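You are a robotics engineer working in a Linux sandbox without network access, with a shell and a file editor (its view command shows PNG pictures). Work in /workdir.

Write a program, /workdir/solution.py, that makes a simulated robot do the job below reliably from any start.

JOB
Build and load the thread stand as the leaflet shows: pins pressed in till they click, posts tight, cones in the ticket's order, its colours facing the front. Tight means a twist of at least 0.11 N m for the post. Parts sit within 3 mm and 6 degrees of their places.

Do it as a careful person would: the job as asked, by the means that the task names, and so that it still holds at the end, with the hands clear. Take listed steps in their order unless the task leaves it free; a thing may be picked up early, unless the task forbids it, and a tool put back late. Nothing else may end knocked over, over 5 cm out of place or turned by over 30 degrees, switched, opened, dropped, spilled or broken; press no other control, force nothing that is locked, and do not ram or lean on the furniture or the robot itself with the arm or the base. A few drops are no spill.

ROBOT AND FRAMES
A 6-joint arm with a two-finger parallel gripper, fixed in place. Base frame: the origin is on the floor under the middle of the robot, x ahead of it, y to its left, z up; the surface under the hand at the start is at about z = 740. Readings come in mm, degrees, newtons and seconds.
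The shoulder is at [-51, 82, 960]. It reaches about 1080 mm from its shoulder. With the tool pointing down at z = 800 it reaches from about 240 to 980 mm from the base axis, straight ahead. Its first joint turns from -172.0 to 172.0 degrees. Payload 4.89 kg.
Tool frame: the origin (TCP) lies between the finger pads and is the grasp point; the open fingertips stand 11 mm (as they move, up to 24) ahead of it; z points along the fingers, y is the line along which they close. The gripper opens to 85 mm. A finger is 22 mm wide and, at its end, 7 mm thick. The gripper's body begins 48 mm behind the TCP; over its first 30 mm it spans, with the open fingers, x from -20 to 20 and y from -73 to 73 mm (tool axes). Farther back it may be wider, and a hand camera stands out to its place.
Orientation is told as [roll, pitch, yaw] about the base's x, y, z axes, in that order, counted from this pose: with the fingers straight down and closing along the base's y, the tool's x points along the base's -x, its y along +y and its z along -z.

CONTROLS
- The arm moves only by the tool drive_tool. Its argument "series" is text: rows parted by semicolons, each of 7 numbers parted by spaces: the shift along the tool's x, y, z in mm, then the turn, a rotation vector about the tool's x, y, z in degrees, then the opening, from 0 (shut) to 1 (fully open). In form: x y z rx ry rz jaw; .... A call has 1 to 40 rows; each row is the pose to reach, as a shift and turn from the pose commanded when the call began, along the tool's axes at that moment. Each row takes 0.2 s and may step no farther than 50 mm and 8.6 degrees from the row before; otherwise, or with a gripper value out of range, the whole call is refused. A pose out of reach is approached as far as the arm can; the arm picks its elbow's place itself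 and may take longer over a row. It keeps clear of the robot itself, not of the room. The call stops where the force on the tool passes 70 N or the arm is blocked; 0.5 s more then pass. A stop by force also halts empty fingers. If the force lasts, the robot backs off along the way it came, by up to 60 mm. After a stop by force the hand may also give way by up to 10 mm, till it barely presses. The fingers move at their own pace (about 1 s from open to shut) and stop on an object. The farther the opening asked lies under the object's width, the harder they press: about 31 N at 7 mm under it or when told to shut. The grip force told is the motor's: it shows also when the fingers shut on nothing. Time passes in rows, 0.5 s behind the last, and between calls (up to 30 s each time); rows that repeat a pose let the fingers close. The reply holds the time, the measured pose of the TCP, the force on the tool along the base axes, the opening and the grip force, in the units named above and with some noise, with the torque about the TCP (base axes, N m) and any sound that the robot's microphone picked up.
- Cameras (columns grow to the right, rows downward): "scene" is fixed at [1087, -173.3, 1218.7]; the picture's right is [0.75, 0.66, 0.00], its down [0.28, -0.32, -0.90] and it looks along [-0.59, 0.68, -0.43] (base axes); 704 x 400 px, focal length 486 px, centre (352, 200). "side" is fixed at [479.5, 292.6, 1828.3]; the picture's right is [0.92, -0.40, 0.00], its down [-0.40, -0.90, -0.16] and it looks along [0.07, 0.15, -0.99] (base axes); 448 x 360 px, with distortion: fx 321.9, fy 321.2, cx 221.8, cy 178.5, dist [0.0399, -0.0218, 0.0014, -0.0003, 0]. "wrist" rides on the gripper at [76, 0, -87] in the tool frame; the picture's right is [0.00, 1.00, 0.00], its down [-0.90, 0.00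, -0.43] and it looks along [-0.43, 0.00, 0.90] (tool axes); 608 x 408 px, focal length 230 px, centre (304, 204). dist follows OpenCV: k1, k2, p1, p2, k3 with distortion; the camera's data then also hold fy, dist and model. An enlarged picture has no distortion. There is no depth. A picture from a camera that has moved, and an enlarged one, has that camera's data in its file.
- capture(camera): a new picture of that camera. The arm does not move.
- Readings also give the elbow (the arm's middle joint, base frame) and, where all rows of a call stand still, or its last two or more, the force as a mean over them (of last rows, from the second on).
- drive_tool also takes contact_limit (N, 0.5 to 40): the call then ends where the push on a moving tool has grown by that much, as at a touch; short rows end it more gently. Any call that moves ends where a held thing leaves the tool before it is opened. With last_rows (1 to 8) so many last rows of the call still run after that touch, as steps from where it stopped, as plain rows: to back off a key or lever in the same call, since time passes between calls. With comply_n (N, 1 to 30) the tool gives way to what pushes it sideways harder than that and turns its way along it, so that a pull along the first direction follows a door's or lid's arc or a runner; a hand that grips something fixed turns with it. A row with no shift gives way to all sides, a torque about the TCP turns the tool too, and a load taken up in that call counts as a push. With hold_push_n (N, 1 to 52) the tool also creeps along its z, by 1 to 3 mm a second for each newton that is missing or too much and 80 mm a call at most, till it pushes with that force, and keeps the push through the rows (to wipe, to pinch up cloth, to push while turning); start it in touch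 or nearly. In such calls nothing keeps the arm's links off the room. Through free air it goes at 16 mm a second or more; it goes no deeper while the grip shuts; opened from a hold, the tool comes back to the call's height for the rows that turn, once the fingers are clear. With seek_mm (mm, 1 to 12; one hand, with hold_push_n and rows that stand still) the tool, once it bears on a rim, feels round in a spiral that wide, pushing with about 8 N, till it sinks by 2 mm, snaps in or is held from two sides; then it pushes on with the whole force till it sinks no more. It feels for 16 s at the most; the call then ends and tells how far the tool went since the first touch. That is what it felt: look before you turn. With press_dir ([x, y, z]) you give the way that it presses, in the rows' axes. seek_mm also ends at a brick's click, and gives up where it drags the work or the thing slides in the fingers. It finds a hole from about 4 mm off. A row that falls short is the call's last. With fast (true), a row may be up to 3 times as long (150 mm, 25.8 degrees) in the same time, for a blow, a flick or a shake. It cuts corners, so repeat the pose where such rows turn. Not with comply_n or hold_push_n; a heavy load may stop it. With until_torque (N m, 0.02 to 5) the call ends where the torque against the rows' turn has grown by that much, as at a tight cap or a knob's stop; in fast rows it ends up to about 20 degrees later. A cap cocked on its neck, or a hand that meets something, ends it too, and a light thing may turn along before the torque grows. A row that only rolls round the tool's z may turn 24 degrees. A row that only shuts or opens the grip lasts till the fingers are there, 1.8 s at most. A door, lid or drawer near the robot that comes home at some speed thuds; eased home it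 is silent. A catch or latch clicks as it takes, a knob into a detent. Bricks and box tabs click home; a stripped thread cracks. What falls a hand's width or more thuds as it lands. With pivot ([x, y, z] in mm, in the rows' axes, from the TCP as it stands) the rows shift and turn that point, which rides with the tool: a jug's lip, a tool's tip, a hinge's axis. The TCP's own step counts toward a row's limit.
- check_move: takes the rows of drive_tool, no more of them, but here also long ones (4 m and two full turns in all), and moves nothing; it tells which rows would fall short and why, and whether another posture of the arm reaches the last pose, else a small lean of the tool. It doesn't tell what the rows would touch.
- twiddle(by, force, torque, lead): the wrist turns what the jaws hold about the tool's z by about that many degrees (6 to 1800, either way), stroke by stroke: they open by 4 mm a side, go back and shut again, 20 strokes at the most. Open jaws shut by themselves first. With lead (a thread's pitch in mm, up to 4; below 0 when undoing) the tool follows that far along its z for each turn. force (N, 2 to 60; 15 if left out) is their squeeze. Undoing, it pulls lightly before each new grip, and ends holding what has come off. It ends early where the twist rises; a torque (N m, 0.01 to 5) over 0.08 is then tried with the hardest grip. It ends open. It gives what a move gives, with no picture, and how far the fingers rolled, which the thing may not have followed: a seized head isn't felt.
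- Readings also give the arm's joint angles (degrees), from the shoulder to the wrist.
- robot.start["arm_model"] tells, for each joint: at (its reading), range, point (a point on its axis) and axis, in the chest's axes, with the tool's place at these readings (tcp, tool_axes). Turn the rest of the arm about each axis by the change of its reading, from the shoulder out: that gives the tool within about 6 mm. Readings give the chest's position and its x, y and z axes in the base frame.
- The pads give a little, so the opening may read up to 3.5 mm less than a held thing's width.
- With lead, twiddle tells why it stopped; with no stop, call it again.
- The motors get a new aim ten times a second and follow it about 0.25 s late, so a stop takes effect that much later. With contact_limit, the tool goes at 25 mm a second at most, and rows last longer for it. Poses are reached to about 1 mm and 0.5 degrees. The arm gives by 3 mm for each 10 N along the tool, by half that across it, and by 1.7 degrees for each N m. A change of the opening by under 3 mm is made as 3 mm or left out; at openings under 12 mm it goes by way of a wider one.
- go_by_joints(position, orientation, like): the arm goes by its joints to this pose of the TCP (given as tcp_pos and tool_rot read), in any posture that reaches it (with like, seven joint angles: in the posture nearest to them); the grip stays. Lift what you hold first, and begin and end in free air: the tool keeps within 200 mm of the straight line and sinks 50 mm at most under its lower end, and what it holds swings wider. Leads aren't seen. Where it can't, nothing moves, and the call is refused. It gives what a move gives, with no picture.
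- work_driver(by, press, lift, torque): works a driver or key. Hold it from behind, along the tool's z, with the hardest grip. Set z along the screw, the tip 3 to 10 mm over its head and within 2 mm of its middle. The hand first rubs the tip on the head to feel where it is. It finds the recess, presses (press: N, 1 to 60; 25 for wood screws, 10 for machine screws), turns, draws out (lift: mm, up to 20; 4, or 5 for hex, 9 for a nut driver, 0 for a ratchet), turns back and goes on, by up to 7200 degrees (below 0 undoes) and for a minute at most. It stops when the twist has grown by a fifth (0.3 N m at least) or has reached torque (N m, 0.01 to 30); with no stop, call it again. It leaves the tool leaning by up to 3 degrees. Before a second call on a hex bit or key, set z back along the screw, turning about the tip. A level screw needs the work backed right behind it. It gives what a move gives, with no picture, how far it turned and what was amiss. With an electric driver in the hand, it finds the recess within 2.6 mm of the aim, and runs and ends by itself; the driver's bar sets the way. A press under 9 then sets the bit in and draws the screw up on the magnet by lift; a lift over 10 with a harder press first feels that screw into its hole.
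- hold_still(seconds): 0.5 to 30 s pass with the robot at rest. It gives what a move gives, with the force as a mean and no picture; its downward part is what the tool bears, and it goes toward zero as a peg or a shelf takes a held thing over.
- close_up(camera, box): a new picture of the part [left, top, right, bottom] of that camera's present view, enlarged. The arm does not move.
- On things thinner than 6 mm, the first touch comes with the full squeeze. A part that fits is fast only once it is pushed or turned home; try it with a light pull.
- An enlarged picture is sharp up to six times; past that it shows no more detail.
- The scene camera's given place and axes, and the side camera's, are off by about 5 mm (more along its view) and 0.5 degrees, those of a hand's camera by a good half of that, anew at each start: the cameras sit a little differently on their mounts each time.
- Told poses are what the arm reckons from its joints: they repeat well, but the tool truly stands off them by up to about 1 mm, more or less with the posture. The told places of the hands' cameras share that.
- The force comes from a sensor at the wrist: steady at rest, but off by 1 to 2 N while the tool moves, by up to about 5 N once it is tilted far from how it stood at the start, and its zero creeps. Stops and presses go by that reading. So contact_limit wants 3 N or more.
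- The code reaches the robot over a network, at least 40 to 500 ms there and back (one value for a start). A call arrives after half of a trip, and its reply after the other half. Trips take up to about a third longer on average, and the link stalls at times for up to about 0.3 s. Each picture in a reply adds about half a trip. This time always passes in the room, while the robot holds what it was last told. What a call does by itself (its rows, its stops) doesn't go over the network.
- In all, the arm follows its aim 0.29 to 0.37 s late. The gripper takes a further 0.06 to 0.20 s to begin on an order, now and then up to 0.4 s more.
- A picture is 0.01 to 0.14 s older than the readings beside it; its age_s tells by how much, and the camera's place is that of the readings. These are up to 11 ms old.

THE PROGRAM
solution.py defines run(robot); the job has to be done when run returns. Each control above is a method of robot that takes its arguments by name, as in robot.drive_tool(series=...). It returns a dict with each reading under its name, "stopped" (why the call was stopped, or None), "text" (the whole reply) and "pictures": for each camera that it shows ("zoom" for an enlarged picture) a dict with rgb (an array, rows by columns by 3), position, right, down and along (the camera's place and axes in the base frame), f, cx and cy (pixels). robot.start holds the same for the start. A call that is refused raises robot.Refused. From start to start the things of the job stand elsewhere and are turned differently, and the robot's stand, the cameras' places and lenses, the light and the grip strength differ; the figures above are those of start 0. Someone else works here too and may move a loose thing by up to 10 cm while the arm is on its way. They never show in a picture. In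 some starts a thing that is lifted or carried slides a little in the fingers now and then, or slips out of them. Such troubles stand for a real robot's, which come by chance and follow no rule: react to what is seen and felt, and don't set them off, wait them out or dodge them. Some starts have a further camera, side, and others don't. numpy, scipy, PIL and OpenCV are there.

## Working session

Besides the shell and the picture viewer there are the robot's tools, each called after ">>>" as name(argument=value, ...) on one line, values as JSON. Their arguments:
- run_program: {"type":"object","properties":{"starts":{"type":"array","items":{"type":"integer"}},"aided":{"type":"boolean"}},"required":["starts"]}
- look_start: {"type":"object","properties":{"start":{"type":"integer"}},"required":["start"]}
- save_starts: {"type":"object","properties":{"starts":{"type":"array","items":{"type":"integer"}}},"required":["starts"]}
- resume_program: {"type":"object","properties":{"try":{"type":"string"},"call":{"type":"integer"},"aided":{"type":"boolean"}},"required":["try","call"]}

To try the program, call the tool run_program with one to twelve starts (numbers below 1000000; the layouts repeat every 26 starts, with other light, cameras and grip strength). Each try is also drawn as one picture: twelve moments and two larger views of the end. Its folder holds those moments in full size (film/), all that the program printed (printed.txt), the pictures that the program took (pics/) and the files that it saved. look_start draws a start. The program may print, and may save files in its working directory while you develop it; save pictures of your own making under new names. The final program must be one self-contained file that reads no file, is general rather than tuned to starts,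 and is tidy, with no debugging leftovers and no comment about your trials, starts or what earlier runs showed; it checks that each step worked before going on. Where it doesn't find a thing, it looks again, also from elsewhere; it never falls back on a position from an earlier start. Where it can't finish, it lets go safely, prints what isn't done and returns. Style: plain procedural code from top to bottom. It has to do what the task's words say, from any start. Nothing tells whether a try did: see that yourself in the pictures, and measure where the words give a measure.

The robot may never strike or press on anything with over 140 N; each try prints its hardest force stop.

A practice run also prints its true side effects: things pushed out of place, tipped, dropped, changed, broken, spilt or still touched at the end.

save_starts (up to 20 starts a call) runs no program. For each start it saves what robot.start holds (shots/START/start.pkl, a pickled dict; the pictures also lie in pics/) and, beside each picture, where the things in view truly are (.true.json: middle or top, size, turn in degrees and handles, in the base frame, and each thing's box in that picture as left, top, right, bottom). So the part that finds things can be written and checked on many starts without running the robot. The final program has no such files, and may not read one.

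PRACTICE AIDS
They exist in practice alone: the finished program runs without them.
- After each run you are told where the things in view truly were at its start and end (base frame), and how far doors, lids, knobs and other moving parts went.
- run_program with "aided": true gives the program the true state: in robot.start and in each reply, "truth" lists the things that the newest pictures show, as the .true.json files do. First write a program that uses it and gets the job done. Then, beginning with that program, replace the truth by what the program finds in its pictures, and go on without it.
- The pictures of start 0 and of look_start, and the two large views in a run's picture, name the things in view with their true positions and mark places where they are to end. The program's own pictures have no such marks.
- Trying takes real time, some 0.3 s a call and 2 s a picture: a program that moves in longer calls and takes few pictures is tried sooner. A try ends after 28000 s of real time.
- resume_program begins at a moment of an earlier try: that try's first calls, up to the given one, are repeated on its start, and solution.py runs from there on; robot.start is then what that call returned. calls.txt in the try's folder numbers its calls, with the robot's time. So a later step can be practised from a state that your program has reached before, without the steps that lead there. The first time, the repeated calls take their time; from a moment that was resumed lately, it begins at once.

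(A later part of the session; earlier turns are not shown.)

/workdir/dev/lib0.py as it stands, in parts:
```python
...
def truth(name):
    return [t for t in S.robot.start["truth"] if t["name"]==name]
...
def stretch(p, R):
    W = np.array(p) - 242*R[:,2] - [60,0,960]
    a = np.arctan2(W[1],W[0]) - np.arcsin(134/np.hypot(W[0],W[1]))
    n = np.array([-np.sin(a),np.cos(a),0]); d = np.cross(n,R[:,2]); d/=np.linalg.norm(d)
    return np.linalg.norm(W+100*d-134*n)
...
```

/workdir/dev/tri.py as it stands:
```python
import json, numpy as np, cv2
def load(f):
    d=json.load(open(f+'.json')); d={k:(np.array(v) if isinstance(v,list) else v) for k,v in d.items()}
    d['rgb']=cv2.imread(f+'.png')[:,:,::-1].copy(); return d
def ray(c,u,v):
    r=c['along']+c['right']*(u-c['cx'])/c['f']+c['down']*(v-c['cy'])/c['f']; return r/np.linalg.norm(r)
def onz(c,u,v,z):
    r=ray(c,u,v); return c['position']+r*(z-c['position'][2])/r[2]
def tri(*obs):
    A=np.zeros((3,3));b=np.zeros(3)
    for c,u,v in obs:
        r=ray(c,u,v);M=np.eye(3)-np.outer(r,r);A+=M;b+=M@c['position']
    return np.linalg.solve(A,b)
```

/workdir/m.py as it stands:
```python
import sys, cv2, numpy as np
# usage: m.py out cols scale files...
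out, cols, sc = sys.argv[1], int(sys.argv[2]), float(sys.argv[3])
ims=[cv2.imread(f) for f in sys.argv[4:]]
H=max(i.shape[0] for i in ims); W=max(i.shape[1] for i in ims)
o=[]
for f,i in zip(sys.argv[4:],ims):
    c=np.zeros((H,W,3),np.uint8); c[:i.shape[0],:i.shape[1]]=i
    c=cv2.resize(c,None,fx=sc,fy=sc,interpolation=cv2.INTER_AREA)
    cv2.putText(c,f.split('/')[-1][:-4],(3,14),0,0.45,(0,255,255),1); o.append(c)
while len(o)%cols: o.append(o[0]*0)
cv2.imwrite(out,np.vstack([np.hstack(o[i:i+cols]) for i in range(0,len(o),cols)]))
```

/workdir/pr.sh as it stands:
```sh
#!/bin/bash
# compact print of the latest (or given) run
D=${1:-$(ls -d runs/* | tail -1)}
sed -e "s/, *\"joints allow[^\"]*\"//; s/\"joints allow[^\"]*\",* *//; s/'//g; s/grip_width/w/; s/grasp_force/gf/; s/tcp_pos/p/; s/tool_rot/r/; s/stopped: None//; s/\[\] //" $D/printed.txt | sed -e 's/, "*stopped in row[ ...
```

>>> run_program(starts=[0,1,2,3,4,5,7,9,10,12,14,15], aided=true)

```text
start 0: the program ran to its end; ended at 22 s after 16 calls; force stops 0; side effects: none; picture: runs/011_start0/film.png
truly, at the start (base frame, mm): cone seat middle [364.0, 647.0, 751.0], turned -101.0 degrees; embroidery cone middle [834.0, 222.0, 783.0], turned 48.0 degrees; cone seat middle [190.0, 746.0, 751.0], turned -74.0 degrees; embroidery cone middle [825.0, 421.0, 783.0], turned -34.0 degrees; cone seat middle [436.0, 476.0, 751.0], turned 117.0 degrees; embroidery cone middle [713.0, 293.0, 783.0], turned -99.0 degrees; cone seat middle [310.0, 705.0, 751.0], turned 165.0 degrees; embroidery cone middle [893.0, 315.0, 783.0], turned -93.0 degrees; guide rail middle [706.0, 602.0, 746.0], turned -52.0 degrees; colour ticket middle [527.0, 311.0, 772.0], turned -66.0 degrees; spool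 pin middle [337.0, 861.0, 788.0], turned -64.0 degrees; spool pin middle [359.0, 816.0, 788.0], turned -64.0 degrees; spool pin middle [381.0, 771.0, 788.0], turned -64.0 degrees; spool pin middle [402.0, 726.0, 788.0], turned -64.0 degrees; post middle [398.0, 874.0, 826.0], turned -64.0 degrees; post middle [450.0, 766.0, 826.0], turned -64.0 degrees
truly, at the end (base frame, mm): cone seat middle [364.0, 647.0, 751.0], turned -101.0 degrees; embroidery cone middle [834.0, 222.0, 783.0], turned 48.0 degrees; cone seat middle [190.0, 746.0, 751.0], turned -74.0 degrees; embroidery cone middle [825.0, 421.0, 783.0], turned -34.0 degrees; cone seat middle [436.0, 476.0, 751.0], turned 117.0 degrees; embroidery cone middle [713.0, 293.0, 783.0], turned -99.0 degrees; cone seat middle [310.0, 705.0, 751.0], turned 165.0 degrees; embroidery cone middle [893.0, 315.0, 783.0], turned -93.0 degrees; guide rail middle [706.0, 602.0, 746.0], turned -52.0 degrees; colour ticket middle [527.0, 311.0, 772.0], turned -66.0 degrees; spool pin middle [337.0, 861.0, 788.0], turned -64.0 degrees; spool pin middle [359.0, 816.0, 788.0], turned -64.0 degrees; spool pin middle [381.0, 771.0, 788.0], turned -64.0 degrees; spool pin middle [402.0, 726.0, 788.0], turned -64.0 degrees; post middle [398.0, 874.0, 826.0], turned -64.0 degrees; post middle [450.0, 766.0, 826.0], turned -64.0 degrees

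start 1: the program ran to its end; ended at 22 s after 16 calls; force stops 0; side effects: none; picture: runs/011_start1/film.png
truly, at the start (base frame, mm): cone seat middle [134.0, 588.0, 751.0], turned -89.0 degrees; embroidery cone middle [688.0, -53.0, 783.0], turned -4.0 degrees; cone seat middle [391.0, 239.0, 751.0], turned -24.0 degrees; embroidery cone middle [774.0, 194.0, 783.0], turned 29.0 degrees; cone seat middle [190.0, 444.0, 751.0], turned -118.0 degrees; embroidery cone middle [694.0, 159.0, 783.0], turned -59.0 degrees; cone seat middle [389.0, 356.0, 751.0], turned 35.0 degrees; embroidery cone middle [825.0, 91.0, 783.0], turned -80.0 degrees; guide rail middle [646.0, 408.0, 746.0], turned -44.0 degrees; colour ticket middle [495.0, 214.0, 772.0], turned -19.0 degrees; spool pin middle [252.0, 629.0, 788.0], turned -54.0 degrees; spool pin middle [281.0, 588.0, 788.0], turned -54.0 degrees; spool pin middle [310.0, 548.0, 788.0], turned -54.0 degrees; spool pin middle [340.0, 507.0, 788.0], turned -54.0 degrees; post middle [309.0, 652.0, 826.0], turned -54.0 degrees; post middle [380.0, 554.0, 826.0], turned -54.0 degrees
truly, at the end (base frame, mm): cone seat middle [134.0, 588.0, 751.0], turned -89.0 degrees; embroidery cone middle [688.0, -53.0, 783.0], turned -4.0 degrees; cone seat middle [391.0, 239.0, 751.0], turned -24.0 degrees; embroidery cone middle [774.0, 194.0, 783.0], turned 29.0 degrees; cone seat middle [190.0, 444.0, 751.0], turned -118.0 degrees; embroidery cone middle [694.0, 159.0, 783.0], turned -59.0 degrees; cone seat middle [389.0, 356.0, 751.0], turned 35.0 degrees; embroidery cone middle [825.0, 91.0, 783.0], turned -80.0 degrees; guide rail middle [646.0, 408.0, 746.0], turned -44.0 degrees; colour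 ticket middle [495.0, 214.0, 772.0], turned -19.0 degrees; spool pin middle [252.0, 629.0, 788.0], turned -54.0 degrees; spool pin middle [281.0, 588.0, 788.0], turned -54.0 degrees; spool pin middle [310.0, 548.0, 788.0], turned -54.0 degrees; spool pin middle [340.0, 507.0, 788.0], turned -54.0 degrees; post middle [309.0, 652.0, 826.0], turned -54.0 degrees; post middle [380.0, 554.0, 826.0], turned -54.0 degrees

start 2: the program ran to its end; ended at 22 s after 15 calls; force stops 0; side effects: none; picture: runs/011_start2/film.png
truly, at the start (base frame, mm): cone seat middle [380.0, 414.0, 751.0], turned 171.0 degrees; embroidery cone middle [707.0, 145.0, 783.0], turned 139.0 degrees; cone seat middle [433.0, 347.0, 751.0], turned 77.0 degrees; embroidery cone middle [682.0, 292.0, 783.0], turned 122.0 degrees; cone seat middle [204.0, 672.0, 751.0], turned 169.0 degrees; embroidery cone middle [598.0, 214.0, 783.0], turned -73.0 degrees; cone seat middle [303.0, 578.0, 751.0], turned -134.0 degrees; embroidery cone middle [777.0, 198.0, 783.0], turned -78.0 degrees; guide rail middle [582.0, 530.0, 746.0], turned -47.0 degrees; colour ticket middle [524.0, 267.0, 772.0], turned -56.0 degrees; spool pin middle [307.0, 826.0, 788.0], turned -59.0 degrees; spool pin middle [333.0, 784.0, 788.0], turned -59.0 degrees; spool pin middle [358.0, 741.0, 788.0], turned -59.0 degrees; spool pin middle [384.0, 698.0, 788.0], turned -59.0 degrees; post middle [366.0, 844.0, 826.0], turned -59.0 degrees; post middle [428.0, 741.0, 826.0], turned -59.0 degrees
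truly, at the end (base frame, mm): cone seat middle [380.0, 414.0, 751.0], turned 171.0 degrees; embroidery cone middle [707.0, 145.0, 783.0], turned 139.0 degrees; cone seat middle [433.0, 347.0, 751.0], turned 77.0 degrees; embroidery cone middle [682.0, 292.0, 783.0], turned 122.0 degrees; cone seat middle [204.0, 672.0, 751.0], turned 169.0 degrees; embroidery cone middle [598.0, 214.0, 783.0], turned -73.0 degrees; cone seat middle [303.0, 578.0, 751.0], turned -134.0 degrees; embroidery cone middle [777.0, 198.0, 783.0], turned -78.0 degrees; guide rail middle [582.0, 530.0, 746.0], turned -47.0 degrees; colour ticket middle [524.0, 267.0, 772.0], turned -56.0 degrees; spool pin middle [307.0, 826.0, 788.0], turned -59.0 degrees; spool pin middle [333.0, 784.0, 788.0], turned -59.0 degrees; spool pin middle [358.0, 741.0, 788.0], turned -59.0 degrees; spool pin middle [384.0, 698.0, 788.0], turned -59.0 degrees; post middle [366.0, 844.0, 826.0], turned -59.0 degrees; post middle [428.0, 741.0, 826.0], turned -59.0 degrees

start 3: the program ran to its end; ended at 20 s after 15 calls; force stops 0; side effects: none; picture: runs/011_start3/film.png
truly, at the start (base frame, mm): cone seat middle [355.0, 552.0, 751.0], turned 26.0 degrees; embroidery cone middle [765.0, 105.0, 783.0], turned -65.0 degrees; cone seat middle [251.0, 551.0, 751.0], turned 164.0 degrees; embroidery cone middle [826.0, 338.0, 783.0], turned -24.0 degrees; cone seat middle [485.0, 377.0, 751.0], turned 148.0 degrees; embroidery cone middle [739.0, 207.0, 783.0], turned -32.0 degrees; cone seat middle [369.0, 454.0, 751.0], turned 155.0 degrees; embroidery cone middle [845.0, 250.0, 783.0], turned -30.0 degrees; guide rail middle [658.0, 507.0, 746.0], turned -49.0 degrees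; colour ticket middle [564.0, 259.0, 772.0], turned -83.0 degrees; spool pin middle [288.0, 725.0, 788.0], turned -37.0 degrees; spool pin middle [328.0, 695.0, 788.0], turned -37.0 degrees; spool pin middle [367.0, 665.0, 788.0], turned -37.0 degrees; spool pin middle [407.0, 634.0, 788.0], turned -37.0 degrees; post middle [336.0, 764.0, 826.0], turned -37.0 degrees; post middle [432.0, 691.0, 826.0], turned -37.0 degrees
truly, at the end (base frame, mm): cone seat middle [355.0, 552.0, 751.0], turned 26.0 degrees; embroidery cone middle [765.0, 105.0, 783.0], turned -65.0 degrees; cone seat middle [251.0, 551.0, 751.0], turned 164.0 degrees; embroidery cone middle [826.0, 338.0, 783.0], turned -24.0 degrees; cone seat middle [485.0, 377.0, 751.0], turned 148.0 degrees; embroidery cone middle [739.0, 207.0, 783.0], turned -32.0 degrees; cone seat middle [369.0, 454.0, 751.0], turned 155.0 degrees; embroidery cone middle [845.0, 250.0, 783.0], turned -30.0 degrees; guide rail middle [658.0, 507.0, 746.0], turned -49.0 degrees; colour ticket middle [564.0, 259.0, 772.0], turned -83.0 degrees; spool pin middle [288.0, 725.0, 788.0], turned -37.0 degrees; spool pin middle [328.0, 695.0, 788.0], turned -37.0 degrees; spool pin middle [367.0, 665.0, 788.0], turned -37.0 degrees; spool pin middle [407.0, 634.0, 788.0], turned -37.0 degrees; post middle [336.0, 764.0, 826.0], turned -37.0 degrees; post middle [432.0, 691.0, 826.0], turned -37.0 degrees

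start 4: the program ran to its end; ended at 21 s after 15 calls; force stops 0; side effects: none; picture: runs/011_start4/film.png
truly, at the start (base frame, mm): cone seat middle [308.0, 589.0, 751.0], turned 105.0 degrees; embroidery cone middle [782.0, 149.0, 783.0], turned 56.0 degrees; cone seat middle [442.0, 907.0, 751.0], turned 57.0 degrees; embroidery cone middle [876.0, 393.0, 783.0], turned -26.0 degrees; cone seat middle [324.0, 847.0, 751.0], turned 72.0 degrees; embroidery cone middle [687.0, 217.0, 783.0], turned 25.0 degrees; cone seat middle [425.0, 496.0, 751.0], turned -112.0 degrees; embroidery cone middle [939.0, 342.0, 783.0], turned -72.0 degrees; guide rail middle [718.0, 578.0, 746.0], turned -38.0 degrees; colour ticket middle [514.0, 354.0, 772.0], turned -53.0 degrees; spool pin middle [362.0, 748.0, 788.0], turned -47.0 degrees; spool pin middle [396.0, 712.0, 788.0], turned -47.0 degrees; spool pin middle [430.0, 675.0, 788.0], turned -47.0 degrees; spool pin middle [464.0, 638.0, 788.0], turned -47.0 degrees; post middle [417.0, 778.0, 826.0], turned -47.0 degrees; post middle [498.0, 690.0, 826.0], turned -47.0 degrees
truly, at the end (base frame, mm): cone seat middle [308.0, 589.0, 751.0], turned 105.0 degrees; embroidery cone middle [782.0, 149.0, 783.0], turned 56.0 degrees; cone seat middle [442.0, 907.0, 751.0], turned 57.0 degrees; embroidery cone middle [876.0, 393.0, 783.0], turned -26.0 degrees; cone seat middle [324.0, 847.0, 751.0], turned 72.0 degrees; embroidery cone middle [687.0, 217.0, 783.0], turned 25.0 degrees; cone seat middle [425.0, 496.0, 751.0], turned -112.0 degrees; embroidery cone middle [939.0, 342.0, 783.0], turned -72.0 degrees; guide rail middle [718.0, 578.0, 746.0], turned -38.0 degrees; colour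 ticket middle [514.0, 354.0, 772.0], turned -53.0 degrees; spool pin middle [362.0, 748.0, 788.0], turned -47.0 degrees; spool pin middle [396.0, 712.0, 788.0], turned -47.0 degrees; spool pin middle [430.0, 675.0, 788.0], turned -47.0 degrees; spool pin middle [464.0, 638.0, 788.0], turned -47.0 degrees; post middle [417.0, 778.0, 826.0], turned -47.0 degrees; post middle [498.0, 690.0, 826.0], turned -47.0 degrees

start 5: the program ran to its end; ended at 21 s after 15 calls; force stops 0; side effects: none; picture: runs/011_start5/film.png
truly, at the start (base frame, mm): cone seat middle [181.0, 588.0, 751.0], turned 87.0 degrees; embroidery cone middle [616.0, 102.0, 783.0], turned -63.0 degrees; cone seat middle [446.0, 791.0, 751.0], turned -121.0 degrees; embroidery cone middle [790.0, 233.0, 783.0], turned 155.0 degrees; cone seat middle [543.0, 623.0, 751.0], turned -151.0 degrees; embroidery cone middle [722.0, 187.0, 783.0], turned -33.0 degrees; cone seat middle [237.0, 481.0, 751.0], turned -58.0 degrees; embroidery cone middle [895.0, 202.0, 783.0], turned -66.0 degrees; guide rail middle [735.0, 439.0, 746.0], turned 137.0 degrees; colour ticket middle [576.0, 198.0, 772.0], turned -45.0 degrees; spool pin middle [306.0, 695.0, 788.0], turned -45.0 degrees; spool pin middle [341.0, 659.0, 788.0], turned -45.0 degrees; spool pin middle [376.0, 624.0, 788.0], turned -45.0 degrees; spool pin middle [412.0, 588.0, 788.0], turned -45.0 degrees; post middle [359.0, 726.0, 826.0], turned -45.0 degrees; post middle [443.0, 641.0, 826.0], turned -45.0 degrees
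truly, at the end (base frame, mm): cone seat middle [181.0, 588.0, 751.0], turned 87.0 degrees; embroidery cone middle [616.0, 102.0, 783.0], turned -63.0 degrees; cone seat middle [446.0, 791.0, 751.0], turned -121.0 degrees; embroidery cone middle [790.0, 233.0, 783.0], turned 155.0 degrees; cone seat middle [543.0, 623.0, 751.0], turned -151.0 degrees; embroidery cone middle [722.0, 187.0, 783.0], turned -33.0 degrees; cone seat middle [237.0, 481.0, 751.0], turned -58.0 degrees; embroidery cone middle [895.0, 202.0, 783.0], turned -66.0 degrees; guide rail middle [735.0, 439.0, 746.0], turned 137.0 degrees; colour ticket middle [576.0, 198.0, 772.0], turned -45.0 degrees; spool pin middle [306.0, 695.0, 788.0], turned -45.0 degrees; spool pin middle [341.0, 659.0, 788.0], turned -45.0 degrees; spool pin middle [376.0, 624.0, 788.0], turned -45.0 degrees; spool pin middle [412.0, 588.0, 788.0], turned -45.0 degrees; post middle [359.0, 726.0, 826.0], turned -45.0 degrees; post middle [443.0, 641.0, 826.0], turned -45.0 degrees

start 7: the program ran to its end; ended at 25 s after 15 calls; force stops 0; side effects: none; picture: runs/011_start7/film.png
truly, at the start (base frame, mm): cone seat middle [200.0, 440.0, 751.0], turned 50.0 degrees; embroidery cone middle [825.0, -58.0, 783.0], turned -50.0 degrees; cone seat middle [518.0, 198.0, 751.0], turned -143.0 degrees; embroidery cone middle [851.0, 177.0, 783.0], turned 22.0 degrees; cone seat middle [375.0, 303.0, 751.0], turned 13.0 degrees; embroidery cone middle [669.0, 37.0, 783.0], turned 51.0 degrees; cone seat middle [450.0, 250.0, 751.0], turned 27.0 degrees; embroidery cone middle [769.0, 40.0, 783.0], turned -21.0 degrees; guide rail middle [695.0, 327.0, 746.0], turned -47.0 degrees; colour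 ticket middle [574.0, 95.0, 772.0], turned -51.0 degrees; spool pin middle [388.0, 598.0, 788.0], turned -72.0 degrees; spool pin middle [404.0, 550.0, 788.0], turned -72.0 degrees; spool pin middle [419.0, 502.0, 788.0], turned -72.0 degrees; spool pin middle [434.0, 455.0, 788.0], turned -72.0 degrees; post middle [450.0, 602.0, 826.0], turned -72.0 degrees; post middle [487.0, 487.0, 826.0], turned -72.0 degrees
truly, at the end (base frame, mm): cone seat middle [200.0, 440.0, 751.0], turned 50.0 degrees; embroidery cone middle [825.0, -58.0, 783.0], turned -50.0 degrees; cone seat middle [518.0, 198.0, 751.0], turned -143.0 degrees; embroidery cone middle [851.0, 177.0, 783.0], turned 22.0 degrees; cone seat middle [375.0, 303.0, 751.0], turned 13.0 degrees; embroidery cone middle [669.0, 37.0, 783.0], turned 51.0 degrees; cone seat middle [450.0, 250.0, 751.0], turned 27.0 degrees; embroidery cone middle [769.0, 40.0, 783.0], turned -21.0 degrees; guide rail middle [695.0, 327.0, 746.0], turned -47.0 degrees; colour ticket middle [574.0, 95.0, 772.0], turned -51.0 degrees; spool pin middle [388.0, 598.0, 788.0], turned -72.0 degrees; spool pin middle [404.0, 550.0, 788.0], turned -72.0 degrees; spool pin middle [419.0, 502.0, 788.0], turned -72.0 degrees; spool pin middle [434.0, 455.0, 788.0], turned -72.0 degrees; post middle [450.0, 602.0, 826.0], turned -72.0 degrees; post middle [487.0, 487.0, 826.0], turned -72.0 degrees

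start 9: the program ran to its end; ended at 22 s after 15 calls; force stops 0; side effects: none; picture: runs/011_start9/film.png
truly, at the start (base frame, mm): cone seat middle [213.0, 622.0, 751.0], turned -162.0 degrees; embroidery cone middle [690.0, 48.0, 783.0], turned -35.0 degrees; cone seat middle [512.0, 694.0, 751.0], turned 55.0 degrees; embroidery cone middle [895.0, 247.0, 783.0], turned -16.0 degrees; cone seat middle [466.0, 337.0, 751.0], turned 91.0 degrees; embroidery cone middle [586.0, 103.0, 783.0], turned -55.0 degrees; cone seat middle [471.0, 232.0, 751.0], turned 144.0 degrees; embroidery cone middle [833.0, 117.0, 783.0], turned -33.0 degrees; guide rail middle [762.0, 422.0, 746.0], turned -51.0 degrees; colour ticket middle [575.0, 234.0, 772.0], turned -23.0 degrees; spool pin middle [349.0, 585.0, 788.0], turned -33.0 degrees; spool pin middle [391.0, 558.0, 788.0], turned -33.0 degrees; spool pin middle [433.0, 531.0, 788.0], turned -33.0 degrees; spool pin middle [475.0, 504.0, 788.0], turned -33.0 degrees; post middle [394.0, 628.0, 826.0], turned -33.0 degrees; post middle [495.0, 563.0, 826.0], turned -33.0 degrees
truly, at the end (base frame, mm): cone seat middle [213.0, 622.0, 751.0], turned -162.0 degrees; embroidery cone middle [690.0, 48.0, 783.0], turned -35.0 degrees; cone seat middle [512.0, 694.0, 751.0], turned 55.0 degrees; embroidery cone middle [895.0, 247.0, 783.0], turned -16.0 degrees; cone seat middle [466.0, 337.0, 751.0], turned 91.0 degrees; embroidery cone middle [586.0, 103.0, 783.0], turned -55.0 degrees; cone seat middle [471.0, 232.0, 751.0], turned 144.0 degrees; embroidery cone middle [833.0, 117.0, 783.0], turned -33.0 degrees; guide rail middle [762.0, 422.0, 746.0], turned -51.0 degrees; colour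 ticket middle [575.0, 234.0, 772.0], turned -23.0 degrees; spool pin middle [349.0, 585.0, 788.0], turned -33.0 degrees; spool pin middle [391.0, 558.0, 788.0], turned -33.0 degrees; spool pin middle [433.0, 531.0, 788.0], turned -33.0 degrees; spool pin middle [475.0, 504.0, 788.0], turned -33.0 degrees; post middle [394.0, 628.0, 826.0], turned -33.0 degrees; post middle [495.0, 563.0, 826.0], turned -33.0 degrees

start 10: the program ran to its end; ended at 22 s after 15 calls; force stops 0; side effects: none; picture: runs/011_start10/film.png
truly, at the start (base frame, mm): cone seat middle [196.0, 476.0, 751.0], turned 130.0 degrees; embroidery cone middle [613.0, 29.0, 783.0], turned -56.0 degrees; cone seat middle [278.0, 377.0, 751.0], turned 149.0 degrees; embroidery cone middle [795.0, 175.0, 783.0], turned -47.0 degrees; cone seat middle [271.0, 678.0, 751.0], turned -123.0 degrees; embroidery cone middle [684.0, 86.0, 783.0], turned -91.0 degrees; cone seat middle [443.0, 174.0, 751.0], turned -61.0 degrees; embroidery cone middle [790.0, 33.0, 783.0], turned -38.0 degrees; guide rail middle [756.0, 323.0, 746.0], turned 135.0 degrees; colour ticket middle [565.0, 203.0, 772.0], turned -44.0 degrees; spool pin middle [389.0, 632.0, 788.0], turned -45.0 degrees; spool pin middle [425.0, 596.0, 788.0], turned -45.0 degrees; spool pin middle [460.0, 561.0, 788.0], turned -45.0 degrees; spool pin middle [496.0, 526.0, 788.0], turned -45.0 degrees; post middle [442.0, 664.0, 826.0], turned -45.0 degrees; post middle [527.0, 579.0, 826.0], turned -45.0 degrees
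truly, at the end (base frame, mm): cone seat middle [196.0, 476.0, 751.0], turned 130.0 degrees; embroidery cone middle [613.0, 29.0, 783.0], turned -56.0 degrees; cone seat middle [278.0, 377.0, 751.0], turned 149.0 degrees; embroidery cone middle [795.0, 175.0, 783.0], turned -47.0 degrees; cone seat middle [271.0, 678.0, 751.0], turned -123.0 degrees; embroidery cone middle [684.0, 86.0, 783.0], turned -91.0 degrees; cone seat middle [443.0, 174.0, 751.0], turned -61.0 degrees; embroidery cone middle [790.0, 33.0, 783.0], turned -38.0 degrees; guide rail middle [756.0, 323.0, 746.0], turned 135.0 degrees; colour ticket middle [565.0, 203.0, 772.0], turned -44.0 degrees; spool pin middle [389.0, 632.0, 788.0], turned -45.0 degrees; spool pin middle [425.0, 596.0, 788.0], turned -45.0 degrees; spool pin middle [460.0, 561.0, 788.0], turned -45.0 degrees; spool pin middle [496.0, 526.0, 788.0], turned -45.0 degrees; post middle [442.0, 664.0, 826.0], turned -45.0 degrees; post middle [527.0, 579.0, 826.0], turned -45.0 degrees

start 12: the program ran to its end; ended at 18 s after 15 calls; force stops 0; side effects: none; picture: runs/011_start12/film.png
truly, at the start (base frame, mm): cone seat middle [447.0, 331.0, 751.0], turned -13.0 degrees; embroidery cone middle [639.0, 123.0, 783.0], turned -78.0 degrees; cone seat middle [218.0, 561.0, 751.0], turned -125.0 degrees; embroidery cone middle [849.0, 346.0, 783.0], turned -26.0 degrees; cone seat middle [320.0, 400.0, 751.0], turned 141.0 degrees; embroidery cone middle [704.0, 184.0, 783.0], turned -32.0 degrees; cone seat middle [278.0, 495.0, 751.0], turned 1.0 degrees; embroidery cone middle [768.0, 261.0, 783.0], turned -27.0 degrees; guide rail middle [688.0, 493.0, 746.0], turned 130.0 degrees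; colour ticket middle [514.0, 256.0, 772.0], turned -24.0 degrees; spool pin middle [289.0, 688.0, 788.0], turned -61.0 degrees; spool pin middle [313.0, 644.0, 788.0], turned -61.0 degrees; spool pin middle [337.0, 600.0, 788.0], turned -61.0 degrees; spool pin middle [361.0, 556.0, 788.0], turned -61.0 degrees; post middle [349.0, 703.0, 826.0], turned -61.0 degrees; post middle [406.0, 598.0, 826.0], turned -61.0 degrees
truly, at the end (base frame, mm): cone seat middle [447.0, 331.0, 751.0], turned -13.0 degrees; embroidery cone middle [639.0, 123.0, 783.0], turned -78.0 degrees; cone seat middle [218.0, 561.0, 751.0], turned -125.0 degrees; embroidery cone middle [849.0, 346.0, 783.0], turned -26.0 degrees; cone seat middle [320.0, 400.0, 751.0], turned 141.0 degrees; embroidery cone middle [704.0, 184.0, 783.0], turned -32.0 degrees; cone seat middle [278.0, 495.0, 751.0], turned 1.0 degrees; embroidery cone middle [768.0, 261.0, 783.0], turned -27.0 degrees; guide rail middle [688.0, 493.0, 746.0], turned 130.0 degrees; colour ticket middle [514.0, 256.0, 772.0], turned -24.0 degrees; spool pin middle [289.0, 688.0, 788.0], turned -61.0 degrees; spool pin middle [313.0, 644.0, 788.0], turned -61.0 degrees; spool pin middle [337.0, 600.0, 788.0], turned -61.0 degrees; spool pin middle [361.0, 556.0, 788.0], turned -61.0 degrees; post middle [349.0, 703.0, 826.0], turned -61.0 degrees; post middle [406.0, 598.0, 826.0], turned -61.0 degrees

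start 14: the program ran to its end; ended at 19 s after 15 calls; force stops 0; side effects: none; picture: runs/011_start14/film.png
truly, at the start (base frame, mm): cone seat middle [570.0, 800.0, 751.0], turned -171.0 degrees; embroidery cone middle [775.0, 27.0, 783.0], turned -12.0 degrees; cone seat middle [305.0, 410.0, 751.0], turned -146.0 degrees; embroidery cone middle [849.0, 215.0, 783.0], turned -31.0 degrees; cone seat middle [223.0, 630.0, 751.0], turned -14.0 degrees; embroidery cone middle [749.0, 129.0, 783.0], turned -46.0 degrees; cone seat middle [473.0, 279.0, 751.0], turned 99.0 degrees; embroidery cone middle [916.0, 158.0, 783.0], turned -159.0 degrees; guide rail middle [757.0, 393.0, 746.0], turned -44.0 degrees; colour ticket middle [579.0, 201.0, 772.0], turned -30.0 degrees; spool pin middle [305.0, 556.0, 788.0], turned -29.0 degrees; spool pin middle [349.0, 531.0, 788.0], turned -29.0 degrees; spool pin middle [392.0, 507.0, 788.0], turned -29.0 degrees; spool pin middle [436.0, 482.0, 788.0], turned -29.0 degrees; post middle [348.0, 601.0, 826.0], turned -29.0 degrees; post middle [452.0, 542.0, 826.0], turned -29.0 degrees
truly, at the end (base frame, mm): cone seat middle [570.0, 800.0, 751.0], turned -171.0 degrees; embroidery cone middle [775.0, 27.0, 783.0], turned -12.0 degrees; cone seat middle [305.0, 410.0, 751.0], turned -146.0 degrees; embroidery cone middle [849.0, 215.0, 783.0], turned -31.0 degrees; cone seat middle [223.0, 630.0, 751.0], turned -14.0 degrees; embroidery cone middle [749.0, 129.0, 783.0], turned -46.0 degrees; cone seat middle [473.0, 279.0, 751.0], turned 99.0 degrees; embroidery cone middle [916.0, 158.0, 783.0], turned -159.0 degrees; guide rail middle [757.0, 393.0, 746.0], turned -44.0 degrees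; colour ticket middle [579.0, 201.0, 772.0], turned -30.0 degrees; spool pin middle [305.0, 556.0, 788.0], turned -29.0 degrees; spool pin middle [349.0, 531.0, 788.0], turned -29.0 degrees; spool pin middle [392.0, 507.0, 788.0], turned -29.0 degrees; spool pin middle [436.0, 482.0, 788.0], turned -29.0 degrees; post middle [348.0, 601.0, 826.0], turned -29.0 degrees; post middle [452.0, 542.0, 826.0], turned -29.0 degrees

start 15: the program ran to its end; ended at 23 s after 15 calls; force stops 0; side effects: none; picture: runs/011_start15/film.png
truly, at the start (base frame, mm): cone seat middle [387.0, 897.0, 751.0], turned -40.0 degrees; embroidery cone middle [761.0, 110.0, 783.0], turned 166.0 degrees; cone seat middle [269.0, 815.0, 751.0], turned -48.0 degrees; embroidery cone middle [786.0, 345.0, 783.0], turned -44.0 degrees; cone seat middle [439.0, 433.0, 751.0], turned 74.0 degrees; embroidery cone middle [699.0, 239.0, 783.0], turned -14.0 degrees; cone seat middle [341.0, 548.0, 751.0], turned -83.0 degrees; embroidery cone middle [872.0, 191.0, 783.0], turned -31.0 degrees; guide rail middle [704.0, 532.0, 746.0], turned -41.0 degrees; colour ticket middle [481.0, 346.0, 772.0], turned -42.0 degrees; spool pin middle [382.0, 777.0, 788.0], turned -49.0 degrees; spool pin middle [415.0, 740.0, 788.0], turned -49.0 degrees; spool pin middle [448.0, 702.0, 788.0], turned -49.0 degrees; spool pin middle [481.0, 664.0, 788.0], turned -49.0 degrees; post middle [437.0, 806.0, 826.0], turned -49.0 degrees; post middle [516.0, 715.0, 826.0], turned -49.0 degrees
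truly, at the end (base frame, mm): cone seat middle [387.0, 897.0, 751.0], turned -40.0 degrees; embroidery cone middle [761.0, 110.0, 783.0], turned 166.0 degrees; cone seat middle [269.0, 815.0, 751.0], turned -48.0 degrees; embroidery cone middle [786.0, 345.0, 783.0], turned -44.0 degrees; cone seat middle [439.0, 433.0, 751.0], turned 74.0 degrees; embroidery cone middle [699.0, 239.0, 783.0], turned -14.0 degrees; cone seat middle [341.0, 548.0, 751.0], turned -83.0 degrees; embroidery cone middle [872.0, 191.0, 783.0], turned -31.0 degrees; guide rail middle [704.0, 532.0, 746.0], turned -41.0 degrees; colour ticket middle [481.0, 346.0, 772.0], turned -42.0 degrees; spool pin middle [382.0, 777.0, 788.0], turned -49.0 degrees; spool pin middle [415.0, 740.0, 788.0], turned -49.0 degrees; spool pin middle [448.0, 702.0, 788.0], turned -49.0 degrees; spool pin middle [481.0, 664.0, 788.0], turned -49.0 degrees; post middle [437.0, 806.0, 826.0], turned -49.0 degrees; post middle [516.0, 715.0, 826.0], turned -49.0 degrees
```

```bash
cd /workdir
cat > /tmp/t.py <<'EOF'
import sys,glob,pickle; sys.path.insert(0,'/workdir/dev')
from tri import *
def proj(c,P):
    d=P-c['position'];z=d@c['along']
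    return np.stack([c['cx']+c['f']*(d@c['right'])/z,c['cy']+c['f']*(d@c['down'])/z],-1)
out=[]
for s in (4,9,15):
    fs=sorted(glob.glob(f'/workdir/runs/011_start{s}/pics/*wrist.png'))[2:]
    T=pickle.load(open(f'/workdir/runs/011_start{s}/truth.pkl','rb'))
    rail=[t for t in T if t['name']=='guide rail'][0]['centre']
    U=np.array([.707,-.707,0]);V=np.array([.707,.707,0])
    u,v=np.meshgrid(np.arange(-700,600,2.),np.arange(250,-450,-2.))
    P=np.array([rail[0],rail[1],740])+u[...,None]*U+v[...,None]*V
    row=[]
    for f in (fs[1],fs[2]):
        c=load(f[:-4]);m=proj(c,P).astype(np.float32)-.5
        row.append(cv2.remap(c['rgb'],m[...,0],m[...,1],cv2.INTER_LINEAR))
    out.append(np.hstack(row))
cv2.imwrite('/workdir/pics/a.png',np.vstack(out)[:,:,::-1])
EOF
python3 /tmp/t.py
```

```text
(no output)
```

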